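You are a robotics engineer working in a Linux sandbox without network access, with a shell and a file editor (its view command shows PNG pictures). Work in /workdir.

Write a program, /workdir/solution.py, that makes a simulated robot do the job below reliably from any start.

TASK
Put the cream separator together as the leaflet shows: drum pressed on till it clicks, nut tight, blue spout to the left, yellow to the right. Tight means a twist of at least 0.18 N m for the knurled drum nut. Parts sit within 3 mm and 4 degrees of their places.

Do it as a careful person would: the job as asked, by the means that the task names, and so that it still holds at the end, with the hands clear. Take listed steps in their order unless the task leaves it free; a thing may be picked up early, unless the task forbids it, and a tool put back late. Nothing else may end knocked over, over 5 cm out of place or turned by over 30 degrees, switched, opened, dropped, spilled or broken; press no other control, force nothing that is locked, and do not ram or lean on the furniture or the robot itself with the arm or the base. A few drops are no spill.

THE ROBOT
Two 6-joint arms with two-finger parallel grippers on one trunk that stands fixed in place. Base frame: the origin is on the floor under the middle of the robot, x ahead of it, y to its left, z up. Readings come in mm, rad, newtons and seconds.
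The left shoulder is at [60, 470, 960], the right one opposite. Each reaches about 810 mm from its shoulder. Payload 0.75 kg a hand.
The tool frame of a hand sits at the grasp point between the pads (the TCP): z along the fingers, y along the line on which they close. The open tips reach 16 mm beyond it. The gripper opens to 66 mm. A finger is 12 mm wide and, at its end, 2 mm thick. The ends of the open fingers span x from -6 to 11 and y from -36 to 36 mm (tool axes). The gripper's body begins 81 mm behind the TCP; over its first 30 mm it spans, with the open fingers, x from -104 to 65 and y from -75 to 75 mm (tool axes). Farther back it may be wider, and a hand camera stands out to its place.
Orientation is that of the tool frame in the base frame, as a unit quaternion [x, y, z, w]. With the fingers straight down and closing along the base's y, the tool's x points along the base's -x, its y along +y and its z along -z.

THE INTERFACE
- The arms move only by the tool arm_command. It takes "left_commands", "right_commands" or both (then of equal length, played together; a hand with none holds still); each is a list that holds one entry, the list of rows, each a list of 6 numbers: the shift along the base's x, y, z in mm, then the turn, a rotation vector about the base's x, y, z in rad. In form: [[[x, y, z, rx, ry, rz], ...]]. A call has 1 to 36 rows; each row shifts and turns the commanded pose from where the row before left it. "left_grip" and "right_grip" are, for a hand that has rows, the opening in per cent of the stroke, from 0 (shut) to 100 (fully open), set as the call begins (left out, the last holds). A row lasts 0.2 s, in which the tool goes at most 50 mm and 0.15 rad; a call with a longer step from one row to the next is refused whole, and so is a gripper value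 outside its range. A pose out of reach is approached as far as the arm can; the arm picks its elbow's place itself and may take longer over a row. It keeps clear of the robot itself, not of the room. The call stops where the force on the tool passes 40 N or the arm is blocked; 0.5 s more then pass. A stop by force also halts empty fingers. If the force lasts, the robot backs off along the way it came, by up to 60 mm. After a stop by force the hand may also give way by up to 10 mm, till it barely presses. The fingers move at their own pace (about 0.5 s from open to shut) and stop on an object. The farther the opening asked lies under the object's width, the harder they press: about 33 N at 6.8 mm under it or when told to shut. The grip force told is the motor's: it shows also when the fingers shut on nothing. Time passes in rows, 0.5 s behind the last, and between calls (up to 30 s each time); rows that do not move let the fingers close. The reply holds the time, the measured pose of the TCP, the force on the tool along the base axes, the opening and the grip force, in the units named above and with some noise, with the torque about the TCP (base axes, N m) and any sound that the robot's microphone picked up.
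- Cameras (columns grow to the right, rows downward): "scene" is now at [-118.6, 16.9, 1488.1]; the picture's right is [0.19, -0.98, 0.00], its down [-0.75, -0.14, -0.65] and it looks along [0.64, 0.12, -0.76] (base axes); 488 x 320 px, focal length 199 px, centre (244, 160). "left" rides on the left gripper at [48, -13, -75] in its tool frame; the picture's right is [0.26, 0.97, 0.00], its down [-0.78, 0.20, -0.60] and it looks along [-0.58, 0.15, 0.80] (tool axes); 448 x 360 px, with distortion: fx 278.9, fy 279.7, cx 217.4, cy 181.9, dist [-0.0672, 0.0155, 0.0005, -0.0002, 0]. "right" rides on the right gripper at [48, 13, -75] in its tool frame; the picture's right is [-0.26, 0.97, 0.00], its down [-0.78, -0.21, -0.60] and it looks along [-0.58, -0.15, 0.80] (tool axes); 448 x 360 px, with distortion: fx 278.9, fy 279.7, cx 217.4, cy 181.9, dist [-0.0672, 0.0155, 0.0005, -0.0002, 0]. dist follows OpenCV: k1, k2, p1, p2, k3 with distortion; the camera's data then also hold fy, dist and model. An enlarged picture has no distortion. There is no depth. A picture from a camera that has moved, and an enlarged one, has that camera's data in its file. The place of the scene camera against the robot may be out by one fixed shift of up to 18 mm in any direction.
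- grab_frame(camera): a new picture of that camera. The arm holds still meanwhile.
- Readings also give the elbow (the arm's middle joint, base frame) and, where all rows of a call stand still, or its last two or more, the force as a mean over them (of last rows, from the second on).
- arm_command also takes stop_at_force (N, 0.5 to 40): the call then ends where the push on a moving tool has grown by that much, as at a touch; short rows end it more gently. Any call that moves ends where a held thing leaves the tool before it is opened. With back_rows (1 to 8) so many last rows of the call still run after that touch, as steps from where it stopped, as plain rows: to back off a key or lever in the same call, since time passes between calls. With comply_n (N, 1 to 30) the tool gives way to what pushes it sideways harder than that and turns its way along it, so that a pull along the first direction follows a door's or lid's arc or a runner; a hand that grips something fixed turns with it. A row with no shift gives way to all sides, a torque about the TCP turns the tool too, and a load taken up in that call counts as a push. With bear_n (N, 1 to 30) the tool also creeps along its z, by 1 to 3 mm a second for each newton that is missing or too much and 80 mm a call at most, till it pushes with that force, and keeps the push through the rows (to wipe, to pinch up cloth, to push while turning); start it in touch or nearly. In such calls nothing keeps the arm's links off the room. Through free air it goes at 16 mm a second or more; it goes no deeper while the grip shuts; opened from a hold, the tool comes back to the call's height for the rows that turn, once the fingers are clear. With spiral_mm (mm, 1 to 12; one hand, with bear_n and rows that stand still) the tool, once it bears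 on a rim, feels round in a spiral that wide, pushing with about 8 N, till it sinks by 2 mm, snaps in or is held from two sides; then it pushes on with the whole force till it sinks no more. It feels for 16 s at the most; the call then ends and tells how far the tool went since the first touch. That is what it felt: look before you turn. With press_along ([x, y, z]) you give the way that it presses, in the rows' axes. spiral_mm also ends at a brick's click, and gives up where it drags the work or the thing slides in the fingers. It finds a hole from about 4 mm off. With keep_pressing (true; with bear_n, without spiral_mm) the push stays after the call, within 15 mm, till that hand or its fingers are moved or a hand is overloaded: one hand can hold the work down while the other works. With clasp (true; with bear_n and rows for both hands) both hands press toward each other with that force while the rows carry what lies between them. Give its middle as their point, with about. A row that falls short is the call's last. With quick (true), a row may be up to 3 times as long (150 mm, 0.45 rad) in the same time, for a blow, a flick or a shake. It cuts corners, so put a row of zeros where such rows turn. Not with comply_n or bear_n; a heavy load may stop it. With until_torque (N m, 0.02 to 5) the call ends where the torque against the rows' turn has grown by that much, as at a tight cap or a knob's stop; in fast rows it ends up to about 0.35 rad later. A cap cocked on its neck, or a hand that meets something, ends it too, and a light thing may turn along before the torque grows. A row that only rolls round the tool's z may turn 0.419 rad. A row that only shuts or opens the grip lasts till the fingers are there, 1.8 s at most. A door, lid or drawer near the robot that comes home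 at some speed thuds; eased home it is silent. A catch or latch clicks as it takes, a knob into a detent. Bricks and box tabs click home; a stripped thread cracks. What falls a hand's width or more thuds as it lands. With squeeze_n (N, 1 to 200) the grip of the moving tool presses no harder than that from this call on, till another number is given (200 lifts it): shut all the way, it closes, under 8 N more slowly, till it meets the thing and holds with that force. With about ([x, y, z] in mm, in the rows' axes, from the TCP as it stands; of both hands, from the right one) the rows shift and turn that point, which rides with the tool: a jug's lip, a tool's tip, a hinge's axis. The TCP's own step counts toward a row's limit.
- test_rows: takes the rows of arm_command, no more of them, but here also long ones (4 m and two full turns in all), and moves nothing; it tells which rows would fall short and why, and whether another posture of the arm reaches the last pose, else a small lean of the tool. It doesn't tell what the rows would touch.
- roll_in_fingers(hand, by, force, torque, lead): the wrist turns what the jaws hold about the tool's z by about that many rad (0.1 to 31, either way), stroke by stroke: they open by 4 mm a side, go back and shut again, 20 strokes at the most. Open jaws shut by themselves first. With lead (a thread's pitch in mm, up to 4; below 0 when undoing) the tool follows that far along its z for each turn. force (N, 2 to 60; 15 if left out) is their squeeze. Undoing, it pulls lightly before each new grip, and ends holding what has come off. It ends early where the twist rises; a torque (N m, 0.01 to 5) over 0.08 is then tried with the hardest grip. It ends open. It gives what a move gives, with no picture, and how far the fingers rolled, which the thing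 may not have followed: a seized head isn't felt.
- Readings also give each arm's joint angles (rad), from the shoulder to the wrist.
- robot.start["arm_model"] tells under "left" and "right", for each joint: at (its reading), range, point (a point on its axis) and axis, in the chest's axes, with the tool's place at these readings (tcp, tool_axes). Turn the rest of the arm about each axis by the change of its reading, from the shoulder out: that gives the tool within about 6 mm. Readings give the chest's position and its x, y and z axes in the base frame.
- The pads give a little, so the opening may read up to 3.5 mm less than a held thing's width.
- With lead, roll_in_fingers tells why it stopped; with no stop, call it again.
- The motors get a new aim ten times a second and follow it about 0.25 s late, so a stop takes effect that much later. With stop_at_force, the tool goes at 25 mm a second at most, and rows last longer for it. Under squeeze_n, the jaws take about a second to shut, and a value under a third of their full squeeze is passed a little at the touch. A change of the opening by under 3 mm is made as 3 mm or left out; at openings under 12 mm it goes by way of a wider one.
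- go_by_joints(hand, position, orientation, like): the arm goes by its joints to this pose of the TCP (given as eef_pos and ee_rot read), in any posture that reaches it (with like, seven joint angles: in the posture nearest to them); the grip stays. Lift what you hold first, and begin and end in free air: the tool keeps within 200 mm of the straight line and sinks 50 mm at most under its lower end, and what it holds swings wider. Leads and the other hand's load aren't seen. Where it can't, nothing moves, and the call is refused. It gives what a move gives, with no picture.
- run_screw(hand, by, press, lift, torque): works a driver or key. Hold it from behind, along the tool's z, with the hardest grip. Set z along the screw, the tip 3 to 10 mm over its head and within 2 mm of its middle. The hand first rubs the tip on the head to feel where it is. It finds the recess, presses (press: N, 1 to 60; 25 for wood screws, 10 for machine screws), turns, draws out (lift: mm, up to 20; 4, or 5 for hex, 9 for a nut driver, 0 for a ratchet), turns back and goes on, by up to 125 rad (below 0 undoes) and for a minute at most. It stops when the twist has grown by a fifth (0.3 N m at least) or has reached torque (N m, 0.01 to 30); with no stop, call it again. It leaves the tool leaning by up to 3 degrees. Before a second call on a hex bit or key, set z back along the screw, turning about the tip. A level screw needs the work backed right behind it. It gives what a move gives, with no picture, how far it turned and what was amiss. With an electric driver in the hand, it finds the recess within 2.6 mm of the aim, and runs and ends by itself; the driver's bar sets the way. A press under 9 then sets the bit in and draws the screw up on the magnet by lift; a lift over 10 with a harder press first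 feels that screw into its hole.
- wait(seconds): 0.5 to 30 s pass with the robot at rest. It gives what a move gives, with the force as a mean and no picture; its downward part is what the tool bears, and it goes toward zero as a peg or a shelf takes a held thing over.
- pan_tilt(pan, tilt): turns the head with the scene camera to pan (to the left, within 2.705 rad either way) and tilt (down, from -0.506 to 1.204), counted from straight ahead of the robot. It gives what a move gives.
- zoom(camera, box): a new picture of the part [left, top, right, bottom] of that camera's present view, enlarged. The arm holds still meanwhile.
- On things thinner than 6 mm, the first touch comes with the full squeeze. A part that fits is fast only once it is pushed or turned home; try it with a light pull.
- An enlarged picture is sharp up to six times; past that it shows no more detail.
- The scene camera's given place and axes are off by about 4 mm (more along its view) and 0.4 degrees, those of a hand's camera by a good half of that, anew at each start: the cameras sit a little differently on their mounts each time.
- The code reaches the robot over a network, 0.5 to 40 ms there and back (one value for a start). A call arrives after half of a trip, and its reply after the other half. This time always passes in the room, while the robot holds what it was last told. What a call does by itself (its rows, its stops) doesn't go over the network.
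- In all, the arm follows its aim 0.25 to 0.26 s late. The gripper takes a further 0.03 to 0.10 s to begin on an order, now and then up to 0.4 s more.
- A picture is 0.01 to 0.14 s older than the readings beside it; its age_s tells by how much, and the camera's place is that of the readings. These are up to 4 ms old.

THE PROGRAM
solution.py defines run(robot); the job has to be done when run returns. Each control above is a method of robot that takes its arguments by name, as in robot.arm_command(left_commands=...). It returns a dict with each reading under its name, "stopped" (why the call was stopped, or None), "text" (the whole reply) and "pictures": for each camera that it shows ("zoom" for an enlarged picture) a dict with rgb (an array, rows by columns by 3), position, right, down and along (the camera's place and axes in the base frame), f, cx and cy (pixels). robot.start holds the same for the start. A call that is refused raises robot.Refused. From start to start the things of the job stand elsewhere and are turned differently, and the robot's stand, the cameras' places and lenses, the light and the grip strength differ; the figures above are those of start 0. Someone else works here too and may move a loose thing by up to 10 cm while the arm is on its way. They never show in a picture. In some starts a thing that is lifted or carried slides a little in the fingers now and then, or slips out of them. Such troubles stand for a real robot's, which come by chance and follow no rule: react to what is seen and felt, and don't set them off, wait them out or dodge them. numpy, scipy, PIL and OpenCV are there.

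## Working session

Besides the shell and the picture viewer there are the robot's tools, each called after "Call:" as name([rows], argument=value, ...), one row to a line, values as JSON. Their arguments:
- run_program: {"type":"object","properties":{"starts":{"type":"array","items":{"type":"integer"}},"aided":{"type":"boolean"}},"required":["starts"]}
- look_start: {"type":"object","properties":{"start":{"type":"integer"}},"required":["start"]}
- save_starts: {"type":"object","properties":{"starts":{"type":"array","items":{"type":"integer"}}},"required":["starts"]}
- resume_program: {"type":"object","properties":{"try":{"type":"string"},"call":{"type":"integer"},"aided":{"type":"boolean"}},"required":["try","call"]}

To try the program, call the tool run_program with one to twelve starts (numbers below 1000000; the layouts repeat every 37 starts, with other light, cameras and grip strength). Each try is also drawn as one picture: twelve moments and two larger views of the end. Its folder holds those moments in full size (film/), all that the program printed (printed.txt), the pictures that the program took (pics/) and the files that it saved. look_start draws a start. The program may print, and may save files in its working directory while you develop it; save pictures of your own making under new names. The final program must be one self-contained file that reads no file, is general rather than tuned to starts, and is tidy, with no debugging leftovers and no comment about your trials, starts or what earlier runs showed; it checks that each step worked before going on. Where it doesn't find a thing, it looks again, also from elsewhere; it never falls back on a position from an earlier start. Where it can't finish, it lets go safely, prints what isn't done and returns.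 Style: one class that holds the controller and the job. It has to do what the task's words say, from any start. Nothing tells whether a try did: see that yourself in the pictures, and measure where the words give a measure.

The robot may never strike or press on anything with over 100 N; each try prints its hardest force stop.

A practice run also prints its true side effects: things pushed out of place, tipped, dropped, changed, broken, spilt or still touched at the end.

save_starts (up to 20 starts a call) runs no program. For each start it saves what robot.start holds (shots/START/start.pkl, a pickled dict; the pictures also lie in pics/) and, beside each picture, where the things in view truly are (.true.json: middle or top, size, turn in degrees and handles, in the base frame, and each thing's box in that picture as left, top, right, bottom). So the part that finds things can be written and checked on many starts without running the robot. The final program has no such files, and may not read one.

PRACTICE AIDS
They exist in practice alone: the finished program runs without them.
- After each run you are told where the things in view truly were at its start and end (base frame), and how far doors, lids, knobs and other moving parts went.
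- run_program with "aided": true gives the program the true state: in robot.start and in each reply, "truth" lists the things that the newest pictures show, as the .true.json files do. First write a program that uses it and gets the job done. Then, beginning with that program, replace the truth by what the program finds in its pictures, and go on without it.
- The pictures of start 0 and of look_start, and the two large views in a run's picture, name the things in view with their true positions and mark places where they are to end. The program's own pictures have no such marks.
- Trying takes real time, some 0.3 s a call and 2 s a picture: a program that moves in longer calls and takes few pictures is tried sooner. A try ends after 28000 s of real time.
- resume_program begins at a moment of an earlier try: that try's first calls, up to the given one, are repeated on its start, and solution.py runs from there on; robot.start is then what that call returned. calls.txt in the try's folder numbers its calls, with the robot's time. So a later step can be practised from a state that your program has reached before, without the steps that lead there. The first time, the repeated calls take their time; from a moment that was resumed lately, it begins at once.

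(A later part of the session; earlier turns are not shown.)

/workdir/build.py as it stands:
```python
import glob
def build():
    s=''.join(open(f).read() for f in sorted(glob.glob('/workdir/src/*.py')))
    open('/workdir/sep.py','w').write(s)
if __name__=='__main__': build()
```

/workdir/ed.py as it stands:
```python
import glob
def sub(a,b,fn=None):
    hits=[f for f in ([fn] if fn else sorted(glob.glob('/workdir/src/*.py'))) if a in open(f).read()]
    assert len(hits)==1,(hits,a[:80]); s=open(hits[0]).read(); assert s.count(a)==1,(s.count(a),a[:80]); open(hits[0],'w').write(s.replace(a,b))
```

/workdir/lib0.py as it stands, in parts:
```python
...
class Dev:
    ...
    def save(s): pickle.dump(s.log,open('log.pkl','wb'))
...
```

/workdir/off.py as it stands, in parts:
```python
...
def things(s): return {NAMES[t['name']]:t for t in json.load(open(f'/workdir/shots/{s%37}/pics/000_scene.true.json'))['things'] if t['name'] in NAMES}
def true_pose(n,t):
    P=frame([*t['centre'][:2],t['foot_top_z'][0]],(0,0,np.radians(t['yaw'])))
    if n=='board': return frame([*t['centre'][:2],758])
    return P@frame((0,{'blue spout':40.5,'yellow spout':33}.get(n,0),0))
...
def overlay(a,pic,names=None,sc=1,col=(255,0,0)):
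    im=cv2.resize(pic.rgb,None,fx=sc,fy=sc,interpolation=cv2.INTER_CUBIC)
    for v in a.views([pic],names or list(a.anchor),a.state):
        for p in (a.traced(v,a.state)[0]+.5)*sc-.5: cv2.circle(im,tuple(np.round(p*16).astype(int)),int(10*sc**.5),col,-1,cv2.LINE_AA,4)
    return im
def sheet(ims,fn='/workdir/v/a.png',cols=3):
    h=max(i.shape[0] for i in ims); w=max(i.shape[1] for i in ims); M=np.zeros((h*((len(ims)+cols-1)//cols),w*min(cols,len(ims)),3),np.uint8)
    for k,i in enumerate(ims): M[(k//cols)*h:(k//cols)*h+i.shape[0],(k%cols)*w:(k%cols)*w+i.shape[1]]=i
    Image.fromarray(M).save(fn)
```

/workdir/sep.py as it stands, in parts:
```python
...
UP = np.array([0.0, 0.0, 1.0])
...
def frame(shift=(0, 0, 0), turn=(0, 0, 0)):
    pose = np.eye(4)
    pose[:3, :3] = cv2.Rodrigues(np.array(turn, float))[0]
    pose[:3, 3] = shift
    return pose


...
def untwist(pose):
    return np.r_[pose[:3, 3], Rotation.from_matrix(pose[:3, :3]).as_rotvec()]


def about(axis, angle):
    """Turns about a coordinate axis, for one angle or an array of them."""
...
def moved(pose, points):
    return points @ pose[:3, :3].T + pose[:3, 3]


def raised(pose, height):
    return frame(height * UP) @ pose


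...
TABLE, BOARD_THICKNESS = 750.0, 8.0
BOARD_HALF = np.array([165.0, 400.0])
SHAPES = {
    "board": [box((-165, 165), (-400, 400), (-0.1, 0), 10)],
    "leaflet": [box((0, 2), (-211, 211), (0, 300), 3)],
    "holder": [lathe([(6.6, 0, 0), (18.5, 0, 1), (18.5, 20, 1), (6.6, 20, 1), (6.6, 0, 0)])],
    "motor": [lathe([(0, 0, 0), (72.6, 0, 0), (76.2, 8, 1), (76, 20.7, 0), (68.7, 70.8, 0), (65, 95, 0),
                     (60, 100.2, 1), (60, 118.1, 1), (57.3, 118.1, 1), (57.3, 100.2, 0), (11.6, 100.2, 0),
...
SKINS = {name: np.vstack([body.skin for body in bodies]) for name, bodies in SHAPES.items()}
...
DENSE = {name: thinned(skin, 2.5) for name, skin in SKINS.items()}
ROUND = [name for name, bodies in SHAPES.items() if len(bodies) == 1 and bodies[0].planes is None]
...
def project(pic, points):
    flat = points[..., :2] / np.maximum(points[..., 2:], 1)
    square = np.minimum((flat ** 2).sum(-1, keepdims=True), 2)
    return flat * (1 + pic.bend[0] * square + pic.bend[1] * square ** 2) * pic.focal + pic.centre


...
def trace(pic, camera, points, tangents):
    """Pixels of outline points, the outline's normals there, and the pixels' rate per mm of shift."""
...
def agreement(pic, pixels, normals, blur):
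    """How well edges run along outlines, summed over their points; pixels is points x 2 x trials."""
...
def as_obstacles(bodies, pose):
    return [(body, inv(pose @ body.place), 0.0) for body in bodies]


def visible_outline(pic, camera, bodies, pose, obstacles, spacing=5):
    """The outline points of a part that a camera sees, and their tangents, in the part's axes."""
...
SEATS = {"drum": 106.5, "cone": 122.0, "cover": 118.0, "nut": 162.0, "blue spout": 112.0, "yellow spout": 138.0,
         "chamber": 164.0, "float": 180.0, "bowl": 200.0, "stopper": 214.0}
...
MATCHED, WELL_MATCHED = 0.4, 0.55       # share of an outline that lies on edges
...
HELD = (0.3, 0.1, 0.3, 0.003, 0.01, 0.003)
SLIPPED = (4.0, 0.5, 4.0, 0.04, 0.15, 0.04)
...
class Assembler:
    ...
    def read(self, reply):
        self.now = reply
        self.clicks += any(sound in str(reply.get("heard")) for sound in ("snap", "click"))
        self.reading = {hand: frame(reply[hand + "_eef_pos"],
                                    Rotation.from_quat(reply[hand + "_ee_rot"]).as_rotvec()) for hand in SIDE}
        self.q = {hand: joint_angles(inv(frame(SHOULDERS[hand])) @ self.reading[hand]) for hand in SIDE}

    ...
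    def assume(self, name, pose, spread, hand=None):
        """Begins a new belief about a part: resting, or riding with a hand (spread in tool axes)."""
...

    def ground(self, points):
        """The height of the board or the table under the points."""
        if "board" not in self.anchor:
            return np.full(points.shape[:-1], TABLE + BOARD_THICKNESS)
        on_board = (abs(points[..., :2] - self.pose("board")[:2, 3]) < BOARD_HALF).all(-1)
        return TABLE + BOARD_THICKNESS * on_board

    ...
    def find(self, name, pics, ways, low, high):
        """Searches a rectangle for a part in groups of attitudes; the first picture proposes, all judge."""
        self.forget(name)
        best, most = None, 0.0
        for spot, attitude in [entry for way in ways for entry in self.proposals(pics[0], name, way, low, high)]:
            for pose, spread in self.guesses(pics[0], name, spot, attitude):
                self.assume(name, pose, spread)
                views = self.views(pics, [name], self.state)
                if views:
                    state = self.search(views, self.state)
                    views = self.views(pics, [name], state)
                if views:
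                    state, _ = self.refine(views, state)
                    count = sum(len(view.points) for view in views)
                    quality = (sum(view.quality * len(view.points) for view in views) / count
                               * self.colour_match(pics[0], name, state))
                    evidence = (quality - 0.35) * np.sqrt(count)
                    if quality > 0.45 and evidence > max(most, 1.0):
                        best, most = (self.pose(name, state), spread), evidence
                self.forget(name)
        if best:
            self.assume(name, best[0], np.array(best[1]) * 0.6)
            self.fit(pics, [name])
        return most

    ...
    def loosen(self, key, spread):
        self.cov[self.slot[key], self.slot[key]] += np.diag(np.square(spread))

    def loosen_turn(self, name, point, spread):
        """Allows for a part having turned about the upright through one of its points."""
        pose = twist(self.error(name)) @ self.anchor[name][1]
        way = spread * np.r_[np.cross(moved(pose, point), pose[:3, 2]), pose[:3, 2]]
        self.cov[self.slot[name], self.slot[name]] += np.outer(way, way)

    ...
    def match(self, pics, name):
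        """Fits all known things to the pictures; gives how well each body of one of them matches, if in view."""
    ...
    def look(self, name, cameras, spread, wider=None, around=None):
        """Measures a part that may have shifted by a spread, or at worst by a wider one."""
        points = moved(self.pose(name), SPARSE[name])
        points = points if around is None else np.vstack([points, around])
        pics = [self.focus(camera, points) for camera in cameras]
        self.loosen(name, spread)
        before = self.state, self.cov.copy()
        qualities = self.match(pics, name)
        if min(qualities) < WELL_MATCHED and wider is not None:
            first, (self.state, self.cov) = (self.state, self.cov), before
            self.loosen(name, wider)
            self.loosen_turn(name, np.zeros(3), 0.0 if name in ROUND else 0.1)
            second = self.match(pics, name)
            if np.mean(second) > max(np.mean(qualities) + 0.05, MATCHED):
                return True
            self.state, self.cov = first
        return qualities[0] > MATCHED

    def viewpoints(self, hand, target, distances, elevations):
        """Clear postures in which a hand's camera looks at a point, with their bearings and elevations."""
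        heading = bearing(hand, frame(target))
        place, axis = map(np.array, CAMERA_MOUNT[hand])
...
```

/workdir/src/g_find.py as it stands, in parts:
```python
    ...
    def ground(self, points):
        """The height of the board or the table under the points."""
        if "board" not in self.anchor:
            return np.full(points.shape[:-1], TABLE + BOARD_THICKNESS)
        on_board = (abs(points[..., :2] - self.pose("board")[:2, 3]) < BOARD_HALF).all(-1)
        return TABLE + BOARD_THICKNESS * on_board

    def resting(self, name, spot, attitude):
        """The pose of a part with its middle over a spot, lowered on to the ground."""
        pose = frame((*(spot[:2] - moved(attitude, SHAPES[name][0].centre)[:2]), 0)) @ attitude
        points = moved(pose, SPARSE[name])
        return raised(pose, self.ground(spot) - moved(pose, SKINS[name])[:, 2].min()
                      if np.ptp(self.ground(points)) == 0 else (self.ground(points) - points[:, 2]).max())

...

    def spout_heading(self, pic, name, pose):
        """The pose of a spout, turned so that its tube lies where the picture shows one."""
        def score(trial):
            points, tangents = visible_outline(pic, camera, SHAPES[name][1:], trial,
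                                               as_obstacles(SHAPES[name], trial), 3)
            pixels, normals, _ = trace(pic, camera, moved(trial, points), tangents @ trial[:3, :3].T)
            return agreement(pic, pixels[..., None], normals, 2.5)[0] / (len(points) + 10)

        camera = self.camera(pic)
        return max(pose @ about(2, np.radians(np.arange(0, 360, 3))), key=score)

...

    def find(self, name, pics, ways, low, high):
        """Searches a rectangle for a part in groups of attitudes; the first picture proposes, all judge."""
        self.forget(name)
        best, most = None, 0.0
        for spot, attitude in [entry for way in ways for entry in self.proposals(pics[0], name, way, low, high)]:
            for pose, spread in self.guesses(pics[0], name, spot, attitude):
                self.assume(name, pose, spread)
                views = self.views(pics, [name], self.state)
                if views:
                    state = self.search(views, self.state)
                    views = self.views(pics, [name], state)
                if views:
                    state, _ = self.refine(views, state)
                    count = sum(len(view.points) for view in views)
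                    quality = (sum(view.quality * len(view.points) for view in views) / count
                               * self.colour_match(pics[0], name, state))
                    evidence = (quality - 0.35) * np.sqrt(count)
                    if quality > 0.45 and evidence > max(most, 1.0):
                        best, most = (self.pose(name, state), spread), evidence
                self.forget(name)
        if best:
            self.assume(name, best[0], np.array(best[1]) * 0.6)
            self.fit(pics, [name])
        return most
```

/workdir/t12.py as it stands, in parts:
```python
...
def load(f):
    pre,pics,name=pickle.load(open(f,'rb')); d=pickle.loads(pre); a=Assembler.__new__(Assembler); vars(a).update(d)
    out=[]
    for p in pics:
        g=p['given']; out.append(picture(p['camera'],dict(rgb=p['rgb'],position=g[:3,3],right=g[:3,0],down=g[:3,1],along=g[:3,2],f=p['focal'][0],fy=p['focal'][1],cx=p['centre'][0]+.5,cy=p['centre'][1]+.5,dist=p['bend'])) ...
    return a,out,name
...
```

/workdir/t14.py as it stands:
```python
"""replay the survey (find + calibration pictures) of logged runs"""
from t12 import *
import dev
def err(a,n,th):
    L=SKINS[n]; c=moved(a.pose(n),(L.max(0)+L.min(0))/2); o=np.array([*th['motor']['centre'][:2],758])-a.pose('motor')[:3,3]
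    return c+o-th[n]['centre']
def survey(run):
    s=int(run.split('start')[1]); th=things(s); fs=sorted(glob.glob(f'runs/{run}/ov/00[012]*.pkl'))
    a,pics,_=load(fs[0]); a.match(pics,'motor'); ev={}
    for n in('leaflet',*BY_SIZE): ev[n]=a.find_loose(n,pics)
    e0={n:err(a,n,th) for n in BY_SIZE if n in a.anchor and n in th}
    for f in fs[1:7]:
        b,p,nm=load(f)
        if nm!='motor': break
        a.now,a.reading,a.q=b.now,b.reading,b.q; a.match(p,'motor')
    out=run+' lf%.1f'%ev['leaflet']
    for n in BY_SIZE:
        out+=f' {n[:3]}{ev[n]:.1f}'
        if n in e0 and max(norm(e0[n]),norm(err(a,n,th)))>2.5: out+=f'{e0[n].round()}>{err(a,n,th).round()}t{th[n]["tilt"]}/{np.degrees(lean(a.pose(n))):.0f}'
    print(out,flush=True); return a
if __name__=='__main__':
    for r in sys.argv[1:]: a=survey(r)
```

View /workdir/v/a.png

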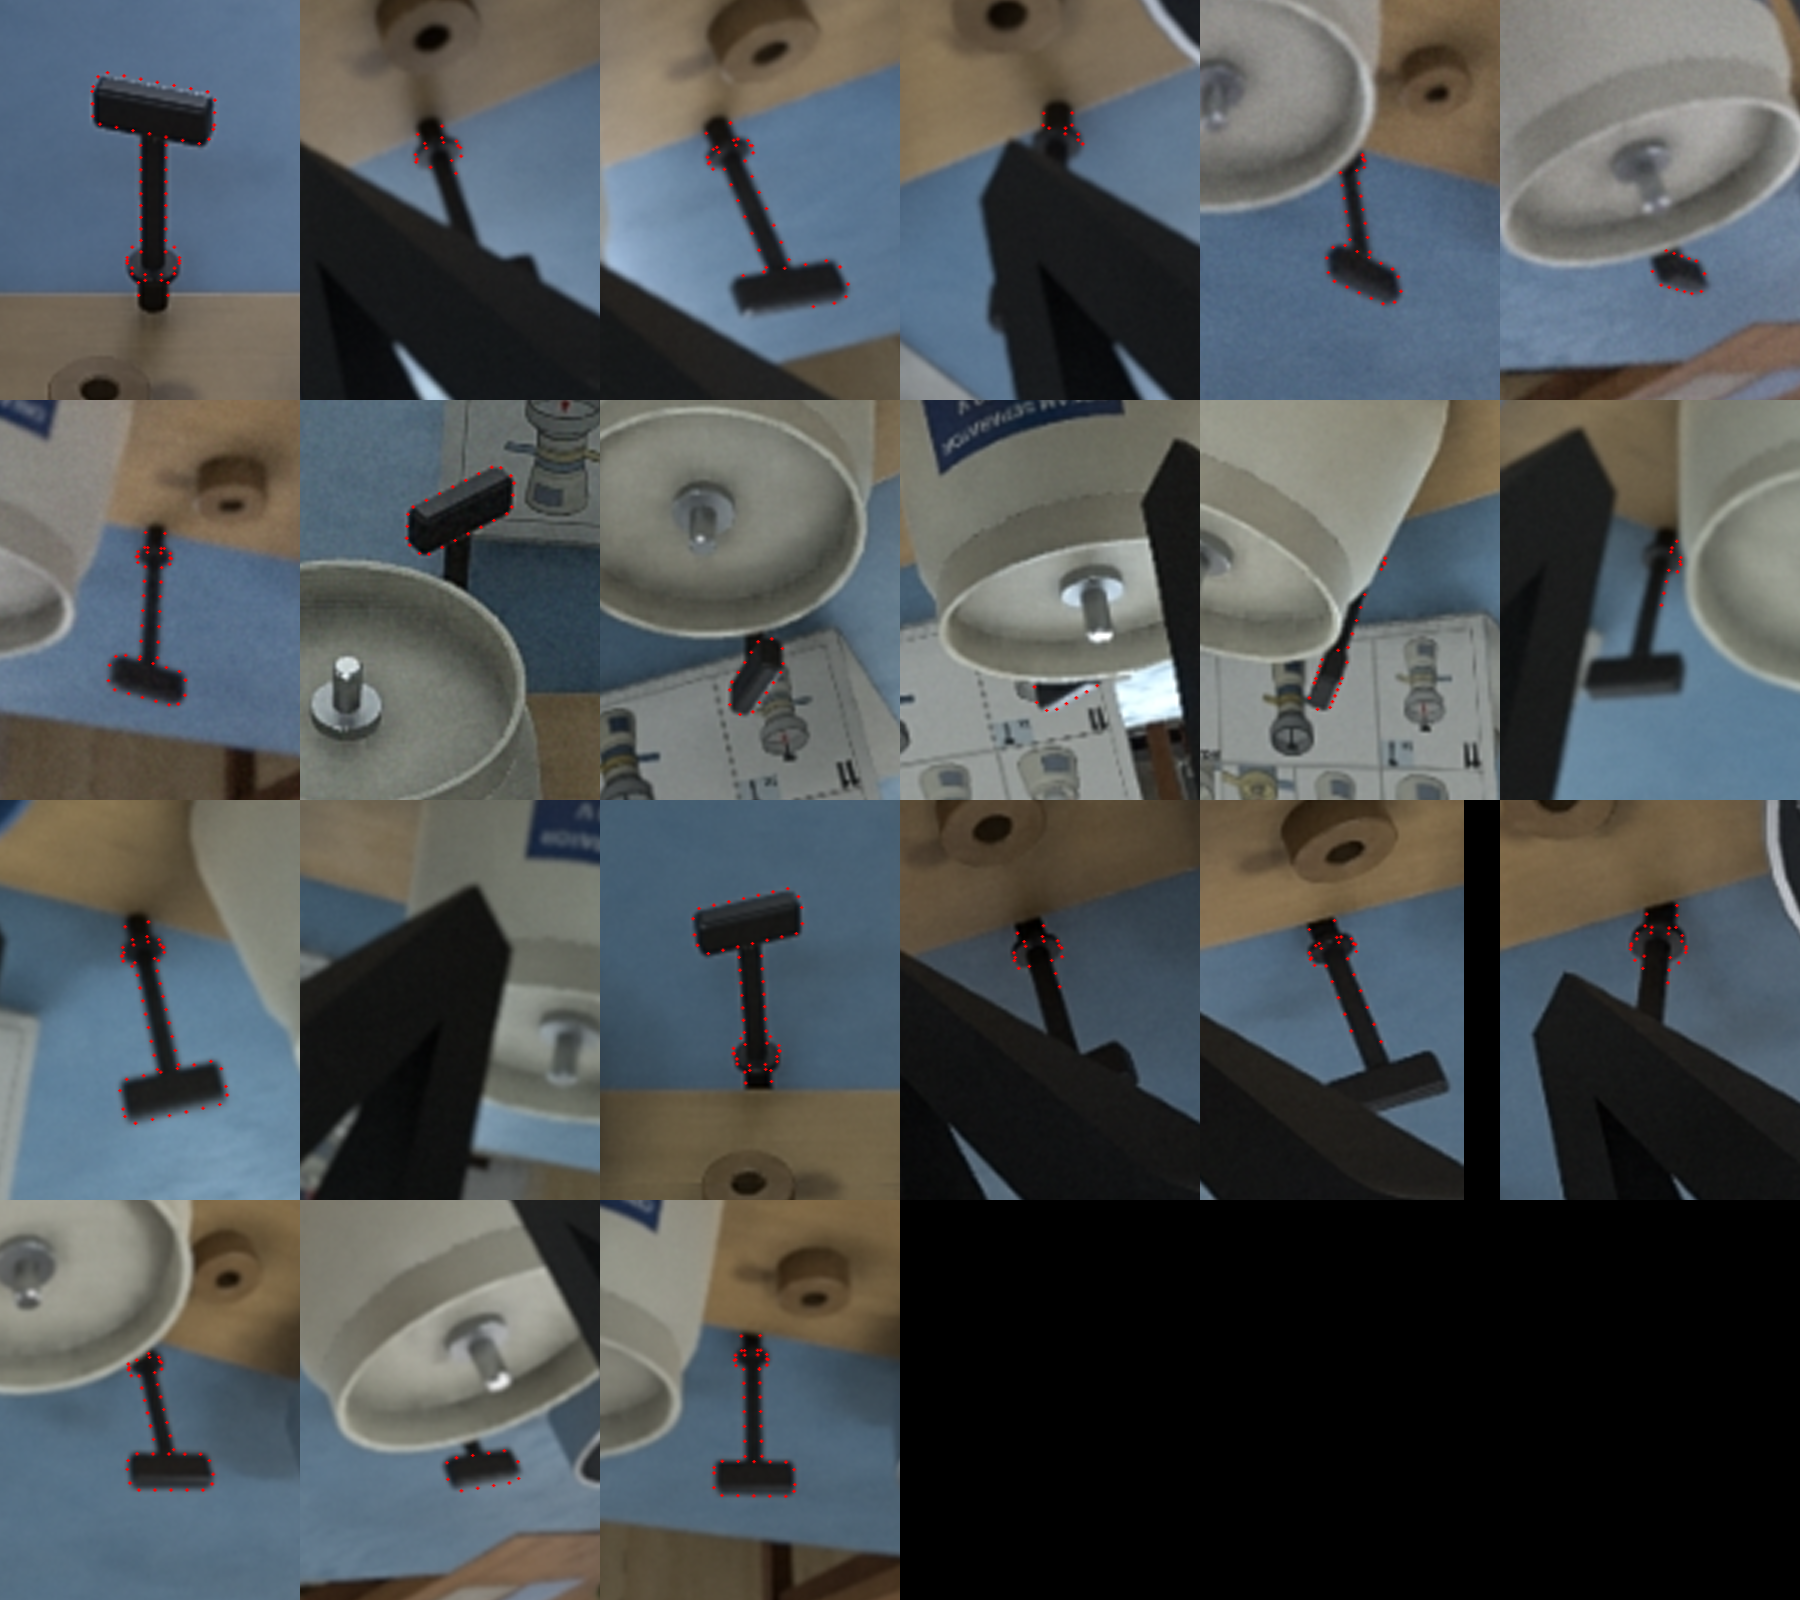

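```bash
cd /workdir; PYTHONPATH=. python - <<'E'
from ed import sub
import re
s=open('src/g_find.py').read()
i=s.index('    def spout_heading'); j=s.index('    def find(self')
new='''    def spout_turn(self, pics, name, pose):
        """The turn of a spout about its axis that lays its tube where the pictures show one."""
        def score(turn):
            trial, total, count = pose @ turn, 0.0, 10
            for pic, camera in zip(pics, cameras):
                points, tangents = visible_outline(pic, camera, SHAPES[name][1:], trial,
                                                   as_obstacles(SHAPES[name], trial), 3)
                pixels, normals, _ = trace(pic, camera, moved(trial, points), tangents @ trial[:3, :3].T)
                total, count = total + agreement(pic, pixels[..., None], normals, 2.5)[0], count + len(points)
            return total / count

        cameras = [self.camera(pic) for pic in pics]
        return max(about(2, np.radians(np.arange(0, 360, 2))), key=score)

    def guesses(self, pic, name, spot, attitude):
        """Poses near a proposal with their spreads: on the board, on the table, and across the board's edge."""
        pose = self.resting(name, spot, attitude)
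        spin = 0.0 if name in ROUND and abs(attitude[2, 2]) > 0.99 else 0.1
        if name.endswith("spout"):
            pose = pose @ self.spout_turn([pic], name, pose)
        if abs(attitude[2, 2]) < 0.99 and name in SEATS:
            return [(pose, (5, 5, 4, 0.15, 0.15, 0.1))]
        level = raised(pose, self.ground(spot) - moved(pose, SKINS[name])[:, 2].min())
        flat = (5, 5, 0.3, 0.003, 0.003, spin)
        if name not in SEATS:
            return [(level, flat)]
        heights = moved(attitude, SKINS[name])[:, 2]
        foot = norm(SKINS[name][heights < heights.min() + 1, :2], axis=1).max()
        ray, found = moved(level, SHAPES[name][0].centre) - self.camera(pic)[:3, 3], []
        for floor in (TABLE, TABLE + BOARD_THICKNESS):
            shift = ray / ray[2] * (floor - self.ground(spot))
            away = (spot + shift - self.pose("board")[:3, 3])[:2]
            beyond = abs(away) - BOARD_HALF
            if beyond.max() > foot - 3 if floor == TABLE else beyond.max() < 3:
                found.append((frame(shift) @ level, flat))
        if -10 < beyond.max() < foot + 10 and foot > BOARD_THICKNESS:
            outward = np.r_[np.sign(away) * (beyond == beyond.max()), 0]
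            slope = np.arctan(BOARD_THICKNESS / (foot + max(beyond.max(), 0)))
            tipped = frame(turn=slope * np.cross(UP, outward)) @ frame(turn=untwist(pose)[3:])
            found.append((self.resting(name, spot, tipped), (5, 5, 2, 0.08, 0.08, spin)))
        return found

'''
open('src/g_find.py','w').write(s[:i]+new+s[j:])
sub('''        if min(qualities) < WELL_MATCHED and wider is not None:
            first, (self.state, self.cov) = (self.state, self.cov), before
            self.loosen(name, wider)
            self.loosen_turn(name, np.zeros(3), 0.0 if name in ROUND else 0.1)
            second = self.match(pics, name)
            if np.mean(second) > max(np.mean(qualities) + 0.05, MATCHED):
                return True
            self.state, self.cov = first
        return qualities[0] > MATCHED
''','''        if min(qualities) < WELL_MATCHED and wider is not None:
            first, (pivot, rest) = (self.state, self.cov, self.anchor[name]), self.anchor[name]
            if name.endswith("spout") and qualities[-1] < MATCHED < qualities[0]:
                self.anchor[name] = pivot, rest @ self.spout_turn(pics, name, self.pose(name))
            self.state, self.cov = before
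            self.loosen(name, wider)
            self.loosen_turn(name, np.zeros(3), 0.0 if name in ROUND else 0.1)
            second = self.match(pics, name)
            if np.mean(second) > max(np.mean(qualities) + 0.05, MATCHED):
                return True
            self.state, self.cov, self.anchor[name] = first
        return qualities[0] > MATCHED
''')
E
python build.py; (OMP_NUM_THREADS=1 python t14.py 032_start42 032_start39 032_start57 032_start68 027_start1 027_start2 > /tmp/a.txt 2>&1 & OMP_NUM_THREADS=1 python t14.py 027_start22 027_start3 029_start34 029_start5 029_start9 > /tmp/b.txt 2>&1; wait); cat /tmp/a.txt /tmp/b.txt
cat > t16.py <<'E'
from t12 import *
a,pics,name=load(sys.argv[1]); a.focus=lambda c,p:[x for x in pics if x.camera==c][0]
print(a.look(name,[p.camera for p in pics],HELD,SLIPPED), a.match(pics,name), np.degrees(untwist(a.pose(name))[3:]))
E
time python t16.py runs/032_start42/ov/0598.pkl; python t16.py runs/032_start42/ov/0615.pkl
```

```text
032_start42 lf5.3 bow9.2 yel8.7 blu8.4 cha9.3 dru3.7 cov3.5 con1.9 flo3.6 nut2.0 sto3.2
032_start39 lf6.5 bow7.5 yel9.0 blu9.1 cha9.4 dru3.8 cov3.8 con3.4 flo3.2 nut2.2 sto2.7[ 9. -1. -8.]>[ 9. -1. -8.]t0/0
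032_start57 lf5.5 bow8.5 yel9.3 blu8.2 cha8.7 dru3.4 cov4.0 con3.7 flo3.3 nut2.2 sto3.7
032_start68 lf6.0 bow8.7 yel9.1 blu10.0 cha9.4 dru3.5 cov4.1 con4.5 flo4.1 nut2.5 sto3.4
027_start1 lf6.5 bow8.5 yel8.4 blu8.0 cha8.2 dru3.7 cov3.2 con1.5 flo3.0 nut1.8 sto1.7[ 3.  0. -4.]>[ 0.  1. -0.]t80/80
027_start2 lf4.6 bow8.4 yel9.0 blu9.3 cha9.1 dru4.1 cov3.2 con3.8 flo3.2 nut2.3 sto2.6[ 9. -1. -8.]>[ 9. -1. -8.]t0/0
027_start22 lf7.0 bow7.7 yel9.1 blu8.4 cha8.6 dru3.2 cov2.9 con1.5 flo2.8 nut2.2 sto2.0
027_start3 lf5.2 bow8.0 yel8.0 blu7.9 cha8.5 dru3.4 cov2.8 con1.1 flo2.5 nut1.6 sto3.4
029_start34 lf6.2 bow9.6 yel9.3 blu9.6 cha9.6 dru3.8 cov3.8 con3.3 flo3.7 nut1.8 sto2.9
029_start5 lf5.9 bow8.8 yel8.6 blu8.3 cha8.8 dru3.6 cov3.2 con2.2 flo3.3 nut2.0 sto3.7
029_start9 lf6.5 bow9.2 yel9.4 blu10.2 cha9.7 dru3.7 cov3.9 con5.0 flo3.8 nut2.4 sto4.0
True [np.float64(0.7024991416596339), np.float64(0.6994962583726415)] [  0.34   0.5  171.21]
True [np.float64(0.7087659923216973), np.float64(0.7924332674071858)] [ -0.23   0.04 171.58]
real	0m1.609s
user	0m2.390s
sys	0m0.068s
```

```bash
cd /workdir; OMP_NUM_THREADS=1 python t12.py cone | sed 's/np.float64//g'; cat > t17.py <<'E'
from t12 import *
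ims=[]
for f in sorted(glob.glob('runs/0[23]*/ov/0010.pkl')):
    s=int(f.split('start')[1].split('/')[0]); a,pics,_=load(f); p=pics[0]; a.match(pics,'motor'); th=things(s); n=sys.argv[1]
    o=np.array([*th['motor']['centre'][:2],758])-a.pose('motor')[:3,3]; P=true_pose(n,th[n]); P[:3,3]-=o
    a.assume(n,P,[0]*6); u=project(p,moved(inv(a.camera(p)),moved(P,np.array([[0,0,15.]]))))[0].astype(int)
    im=np.pad(overlay(a,p,[n],sc=4),((200,200),(200,200),(0,0))); ims.append(im[4*u[1]+20:4*u[1]+380,4*u[0]+20:4*u[0]+380])
sheet(ims,cols=4)
E
python t17.py cone
```

```text
027_start1 q [(0.61)] [27] col [-0.53 -0.39  0.31] cm 0.98 rank [0] tilt 0
027_start2 q [(0.86)] [41] col [-0.52 -0.48  0.33] cm 1.00 rank [0] tilt 0
027_start22 q [(0.64)] [28] col [-0.4  -0.39  0.31] cm 0.98 rank [0] tilt 0
027_start3 q [(0.55)] [26] col [-0.51 -0.39  0.33] cm 0.98 rank [0] tilt 0
029_start22 q [(0.7)] [28] col [-0.4  -0.39  0.31] cm 0.98 rank [0] tilt 0
029_start34 q [(0.86)] [41] col [-0.46 -0.43  0.32] cm 0.99 rank [0] tilt 0
029_start5 q [(0.75)] [29] col [-0.45 -0.39  0.32] cm 0.98 rank [0] tilt 0
029_start9 q [(0.55)] [61] col [-0.52 -0.53  0.38] cm 0.98 rank [0] tilt 12
032_start39 q [(0.82)] [42] col [-0.53 -0.48  0.34] cm 1.00 rank [0] tilt 0
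032_start42 q [(0.68)] [32] col [-0.48 -0.35  0.31] cm 0.97 rank [0] tilt 0
032_start57 q [(0.41)] [47] col [-0.55 -0.57  0.36] cm 0.99 rank [0] tilt 14
032_start68 q [(0.88)] [51] col [-0.48 -0.5   0.33] cm 1.00 rank [0] tilt 0
```

View /workdir/v/a.png

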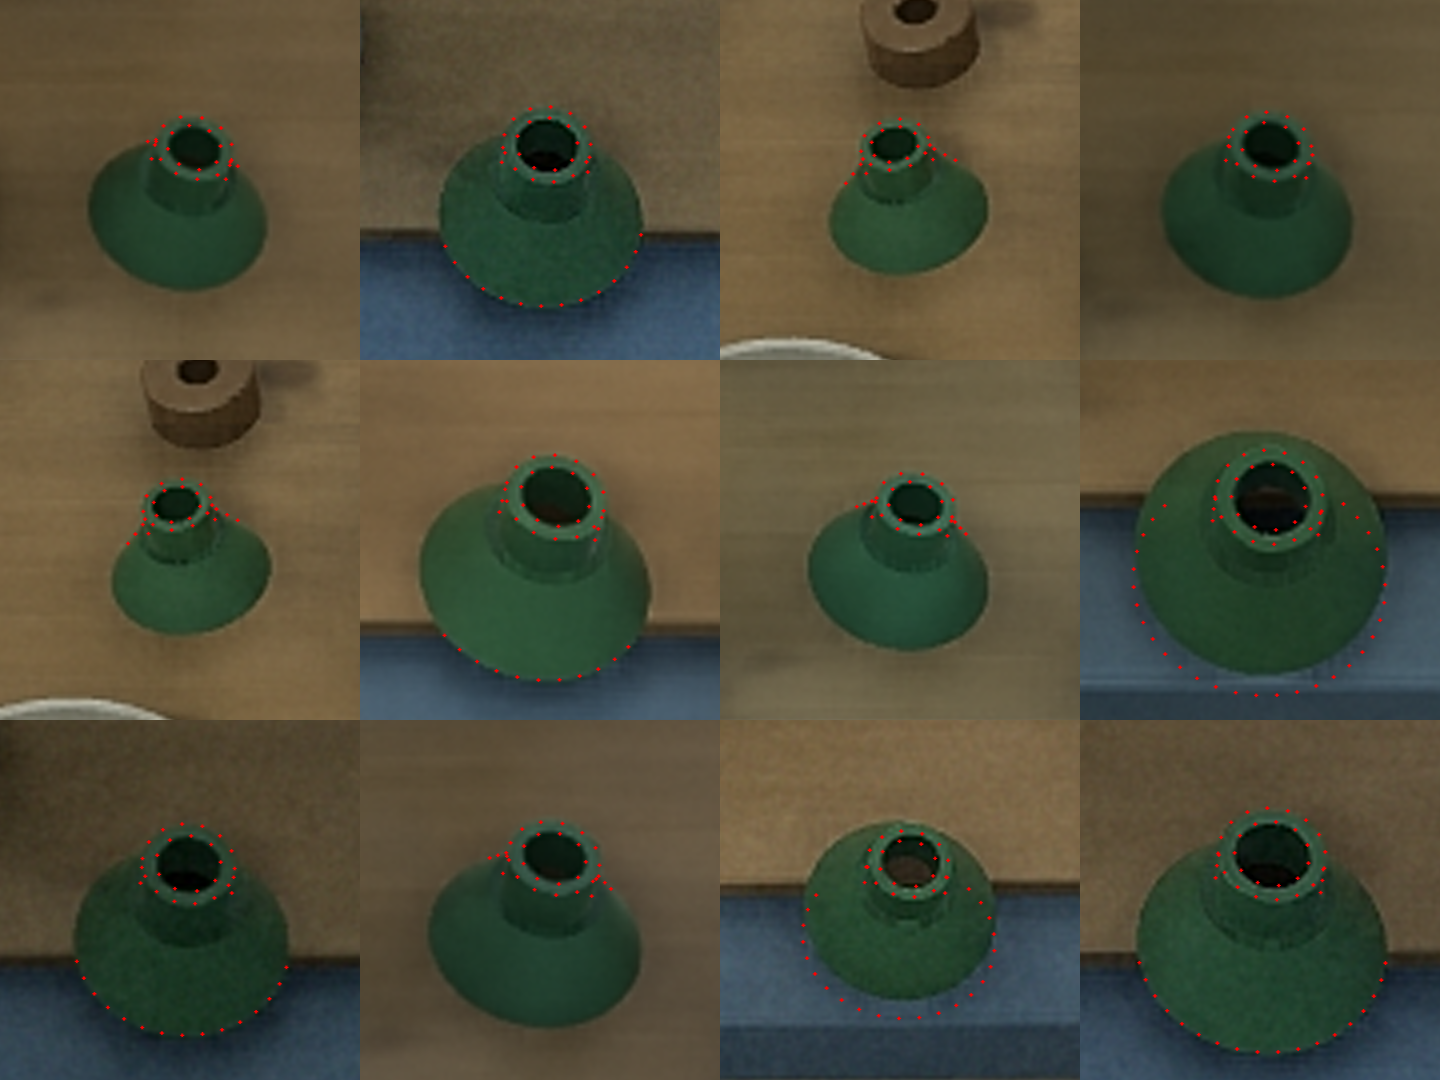

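```bash
cd /workdir; PYTHONPATH=. python - <<'E'
from ed import sub
sub('''        found = [entry for name in self.anchor for entry in as_obstacles(SHAPES[name], self.pose(name, state))]
''','''        found = [entry for name in self.anchor if name != "board"
                 for entry in as_obstacles(SHAPES[name], self.pose(name, state))]
''')
E
python build.py; (OMP_NUM_THREADS=1 python t14.py 032_start42 032_start39 032_start57 032_start68 027_start1 027_start2 > /tmp/a.txt 2>&1 & OMP_NUM_THREADS=1 python t14.py 027_start22 027_start3 029_start34 029_start5 029_start9 > /tmp/b.txt 2>&1; wait); cat /tmp/a.txt /tmp/b.txt; python t17.py nut; cp v/a.png v/b.png; python t17.py cover;  python -c "
from PIL import Image
a=Image.open('v/b.png').crop((0,0,1440,720)); b=Image.open('v/a.png').crop((0,0,1440,720)); W=Image.new('RGB',(1440,1440)); W.paste(a,(0,0)); W.paste(b,(0,720)); W.save('v/a.png')"
```

```text
032_start42 lf5.9 bow9.4 yel8.9 blu8.8 cha9.5 dru4.1 cov3.6 con3.2 flo3.6 nut2.5 sto3.7[ 9.  0. -8.]>[ 9.  0. -8.]t0/0
032_start39 lf6.5 bow7.3 yel9.1 blu9.1 cha9.4 dru4.1 cov4.3 con3.3 flo3.4 nut2.7 sto2.7[ 9. -1. -8.]>[10. -1. -8.]t0/0
032_start57 lf5.7 bow8.3 yel9.3 blu8.2 cha8.6 dru3.8 cov4.4 con3.8 flo3.3 nut2.6 sto3.4
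032_start68 lf4.1 bow8.7 yel9.1 blu10.1 cha9.4 dru4.0 cov4.3 con4.5 flo4.2 nut3.0 sto3.5
027_start1 lf6.8 bow8.7 yel8.4 blu7.9 cha8.2 dru3.9 cov3.8 con2.4 flo2.9 nut2.0 sto1.8[ 3.  1. -4.]>[ 0.  1. -0.]t80/81
027_start2 lf4.6 bow8.1 yel9.1 blu9.3 cha9.1 dru4.5 cov3.9 con3.9 flo3.2 nut2.8 sto2.6[ 9. -1. -8.]>[ 9. -1. -8.]t0/0
027_start22 lf7.0 bow7.5 yel9.1 blu8.6 cha8.6 dru3.4 cov3.1 con2.4 flo2.8 nut2.7 sto2.0
027_start3 lf5.0 bow8.2 yel8.1 blu8.0 cha8.7 dru3.7 cov3.0 con2.3 flo2.6 nut1.9 sto3.0
029_start34 lf6.8 bow9.5 yel9.5 blu9.8 cha9.6 dru4.1 cov3.7 con3.7 flo3.6 nut2.0 sto2.9
029_start5 lf5.8 bow8.9 yel8.6 blu8.3 cha8.9 dru4.0 cov3.3 con3.2 flo3.2 nut2.3 sto3.5
029_start9 lf6.4 bow9.2 yel9.4 blu10.2 cha9.7 dru4.2 cov4.5 con5.1 flo3.9 nut2.9 sto4.1
```

View /workdir/v/a.png

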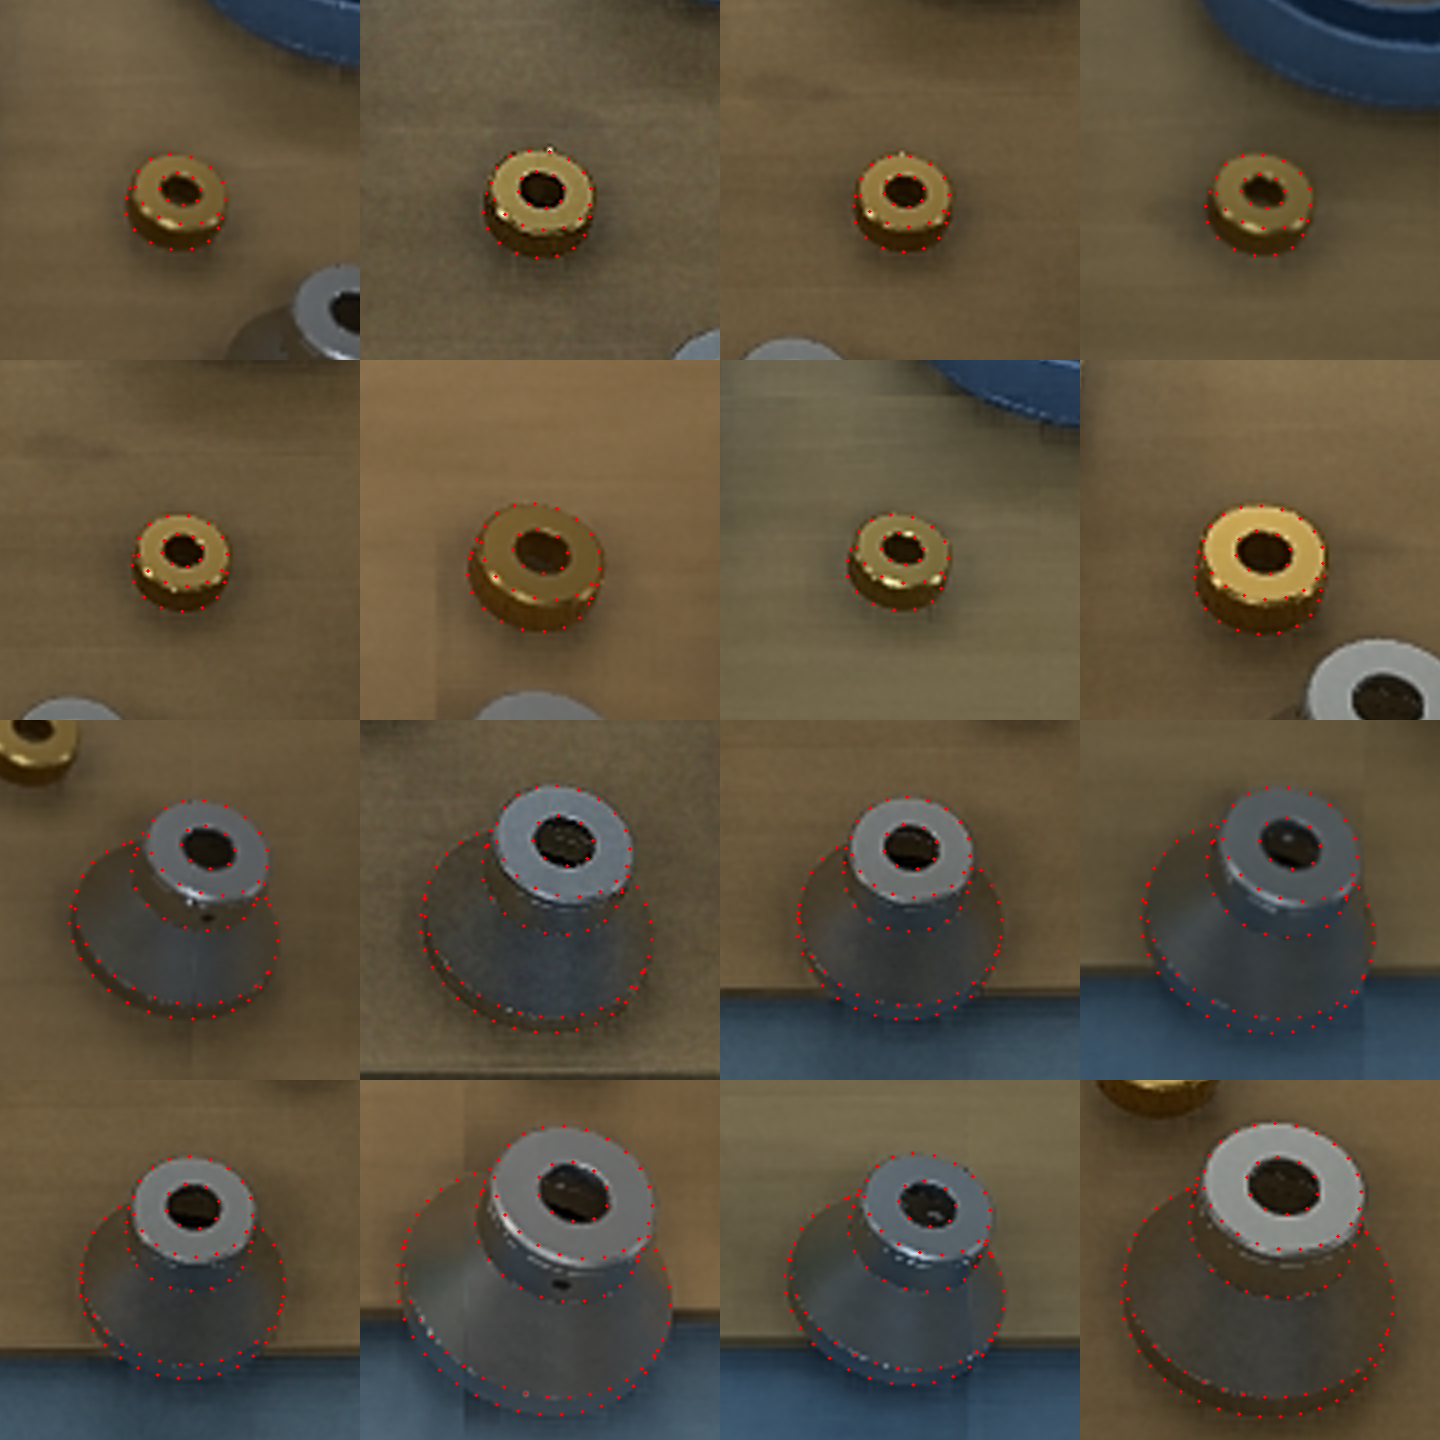

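```bash
cd /workdir; PYTHONPATH=. python - <<'E'
from ed import sub
sub('''    def ground(self, points):
        """The height of the board or the table under the points."""
        if "board" not in self.anchor:
            return np.full(points.shape[:-1], TABLE + BOARD_THICKNESS)
        on_board = (abs(points[..., :2] - self.pose("board")[:2, 3]) < BOARD_HALF).all(-1)
''','''    def ground(self, points, doubt=0.0):
        """The height of the board or the table under the points; within a doubt of the edge, the table's."""
        if "board" not in self.anchor:
            return np.full(points.shape[:-1], TABLE + BOARD_THICKNESS)
        on_board = (abs(points[..., :2] - self.pose("board")[:2, 3]) < BOARD_HALF - doubt).all(-1)
''')
sub('''                    evidence = (quality - 0.35) * np.sqrt(count)
                    if quality > 0.45 and evidence > max(most, 1.0):
''','''                    evidence, points = (quality - 0.35) * np.sqrt(count), moved(self.pose(name, state), DENSE[name])
                    sunk = (self.ground(points, 2.5) - points[:, 2]).max() > 6.5
                    if quality > 0.45 and evidence > max(most, 1.0) and not sunk:
''')
E
python build.py; OMP_NUM_THREADS=1 python t14.py 032_start42 027_start1 &
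grep -n "" runs/032_start42/log.txt | sed -n '/CHECKPOINT blu498/,/CHECKPOINT blu554/p' | cut -c1-170 | head -60; wait
```

```text
475:CHECKPOINT blu498 call 499
476:  500 grip r 22 -> 22.4 f0.0
477:  501 drive r 6 miss [-1.9 1.7 -0.1|0.3 -0.3 0.2] F [2 0 1] w22.4 
478: 0502 match blue spout q0.87 R:yel33,blu87/194 (40.4 -200.8 0.0 tilt -0.0 0.2 yaw 0.0) err[-0.6 -1.   0.2] tt0
479:  503 drive r 4 miss [-0.9 -0.8 -1.0|0.1 0.2 0.4] F [ 8  4 -2] w22.4 
480: 0504 match blue spout q0.80 R:yel48,blu80/145 (40.3 -200.9 0.1 tilt 0.0 0.2 yaw 0.0) err[-0.7 -1.1  0.3] tt0
481:  505 drive r 2 miss [-0.4 -0.7 -1.0|-0.0 0.2 -0.2] F [-3 -1  2] w22.4 
482: 0506 match blue spout q0.69 R:yel45,blu69/101 (40.1 -201.1 0.0 tilt 0.0 0.3 yaw 0.0) err[-0.9 -1.2  0.3] tt0
483:  507 drive r 1 miss [3.1 0.8 5.4|0.3 -0.5 -0.2] F [ 0 -1 -1] w22.4 
484:  508 drive r 1 miss [0.5 0.6 1.3|0.1 -0.1 -0.1] F [-3 -1  0] w22.4 
485:  509 drive r 1 miss [-1.4 -0.7 -3.4|-0.1 0.1 0.2] F [10  4 -2] w22.4 
486:  510 drive r 1 miss [-1.3 -0.7 -3.7|-0.1 0.1 0.2] F [-1  0  0] w22.4 
487:  511 drive r 1 miss [-1.4 -0.8 -3.0|-0.1 0.2 0.1] F [-7 -3  1] w22.4 
488:  512 drive r 1 miss [0.5 0.2 1.7|-0.1 -0.1 -0.1] F [-8 -4  1] w22.4 
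489:  513 grip r 0 -> 2.4 f28.8
490:  514 drive r 2 miss [-0.4 0.4 -0.9|-0.1 0.4 -0.2] F [ 1  1 -4] w2.4 
491: 0515 match blue spout q0.84 R:blu84/113 (38.2 -205.2 13.7 tilt 0.4 0.6 yaw -3.2) err[ 1.  -1.3  1.1] tt0
492:  route right False 0.1s
493: 515 TRAVEL False
494:  route right False 0.1s
495: 515 TRAVEL False
496: 515 BRING False
497:  516 drive r 6 miss [-0.5 0.5 2.1|0.1 -0.3 0.0] F [0 1 1] w2.4 
498:  517 drive r 3 miss [-2.9 0.1 -1.2|-0.0 0.7 -0.0] F [-3 -1  6] w2.4 {'push': 3, 'learn': False}
499: 517 PUT_BACK None
500:  518 grip r 22 -> 22.4 f0.0
501:  519 drive r 6 miss [-1.4 -1.3 0.8|0.1 0.1 -0.1] F [-9 -5  1] w22.4 
502: 0521 match blue spout q0.90 S:blu96/89 R:yel15,blu87/186 (37.8 -200.6 0.0 tilt -0.1 0.2 yaw -0.1) err[ 0.7 -0.8  0.2] tt0
503:TRANSFER blue spout False 
504:TRUE blue spout [  38.4 -199.8   -0. ] yaw -2.0 tilt 0 foot [ 0. 32.] motor [564.0, -125.0, 820.0] -90.0
505:PLAN blue spout right w3 tilt 30->30 final True cost 3.8 0.0s
506:CHECKPOINT blu527 call 528
507:  529 drive r 17 miss [0.6 0.2 -1.5|-0.3 0.2 0.2] F [-1  0  2] w22.4 
508: 0530 match blue spout q0.80 R:blu80/271 (37.9 -200.5 0.1 tilt -0.1 0.2 yaw -0.1) err[ 0.9 -0.7  0.2] tt0
509:  531 drive r 4 miss [-0.5 0.3 0.5|0.0 0.1 -0.1] F [2 2 1] w22.4 
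510: 0532 match blue spout q0.78 R:blu78/191 (37.9 -200.5 0.1 tilt -0.2 0.2 yaw -0.1) err[ 0.8 -0.7  0.3] tt0
511:  533 drive r 3 miss [1.3 -0.7 0.5|0.0 -0.0 -0.4] F [-10  -5   1] w22.4 
512: 0534 match blue spout q0.80 R:blu80/128 (37.8 -200.5 0.1 tilt -0.1 0.1 yaw -0.1) err[ 0.8 -0.7  0.2] tt0
513:  535 drive r 1 miss [-0.1 -0.7 -0.8|0.1 -0.0 0.2] F [12  5 -3] w22.4 
514:  536 grip r 0 -> 2.4 f28.9
515:  537 drive r 2 miss [1.1 1.3 0.4|0.2 0.0 0.1] F [ 5  2 -3] w2.4 
516: 0538 match blue spout q0.85 R:blu85/94 (41.9 -203.3 14.3 tilt -0.3 -0.1 yaw 2.8) err[-1.2 -0.5  0.3] tt1
517:   !539 arm_command stopped in row 5 (right hand): the held thing left the tool; the commanded pose is now the measured one stopped in row 5 (right hand): the held th
518:  539 drive r 13 FAILED miss [101.6 -132.0 -28.8|-7.7 0.3 -168.6] F [-7 -3 -1] w0.0 
519: 539 TRAVEL False
520: 539 BRING False
521: 539 PUT_BACK None
522:  540 grip r 22 -> 22.0 f0.2
523:  541 drive r 6 miss [0.0 -0.1 -5.1|-0.3 0.2 -0.1] F [ 1  0 -3] w22.0 
524:TRANSFER blue spout False 
525:TRUE blue spout [  47.4 -203.1   -0. ] yaw 8.0 tilt 0 foot [ 0. 32.] motor [564.0, -125.0, 820.0] -90.0
526: 547 ASTRAY ['blue spout'] []
527:  548 drive r 3 miss [2.0 0.8 -1.5|-0.2 -0.3 0.3] F [3 0 1] w22.0 
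528: 554 ASTRAY ['blue spout'] []
529: 554 find blue spout 8.8 1s (47.0 -203.3 0.1 tilt -0.1 0.2 yaw 8.5) err[-0.1 -0.1  0.3] tt0
530:PLAN blue spout right w3 tilt 30->30 final True cost 3.7 0.0s
531:CHECKPOINT blu554 call 555
032_start42 lf5.9 bow9.4 yel8.9 blu8.8 cha9.5 dru4.1 cov3.6 con3.2 flo3.6 nut2.5 sto3.4
027_start1 lf6.8 bow8.7 yel8.4 blu7.9 cha8.2 dru3.9 cov3.8 con2.4 flo2.9 nut2.0 sto1.8[ 3.  1. -4.]>[ 0.  1. -0.]t80/81
```

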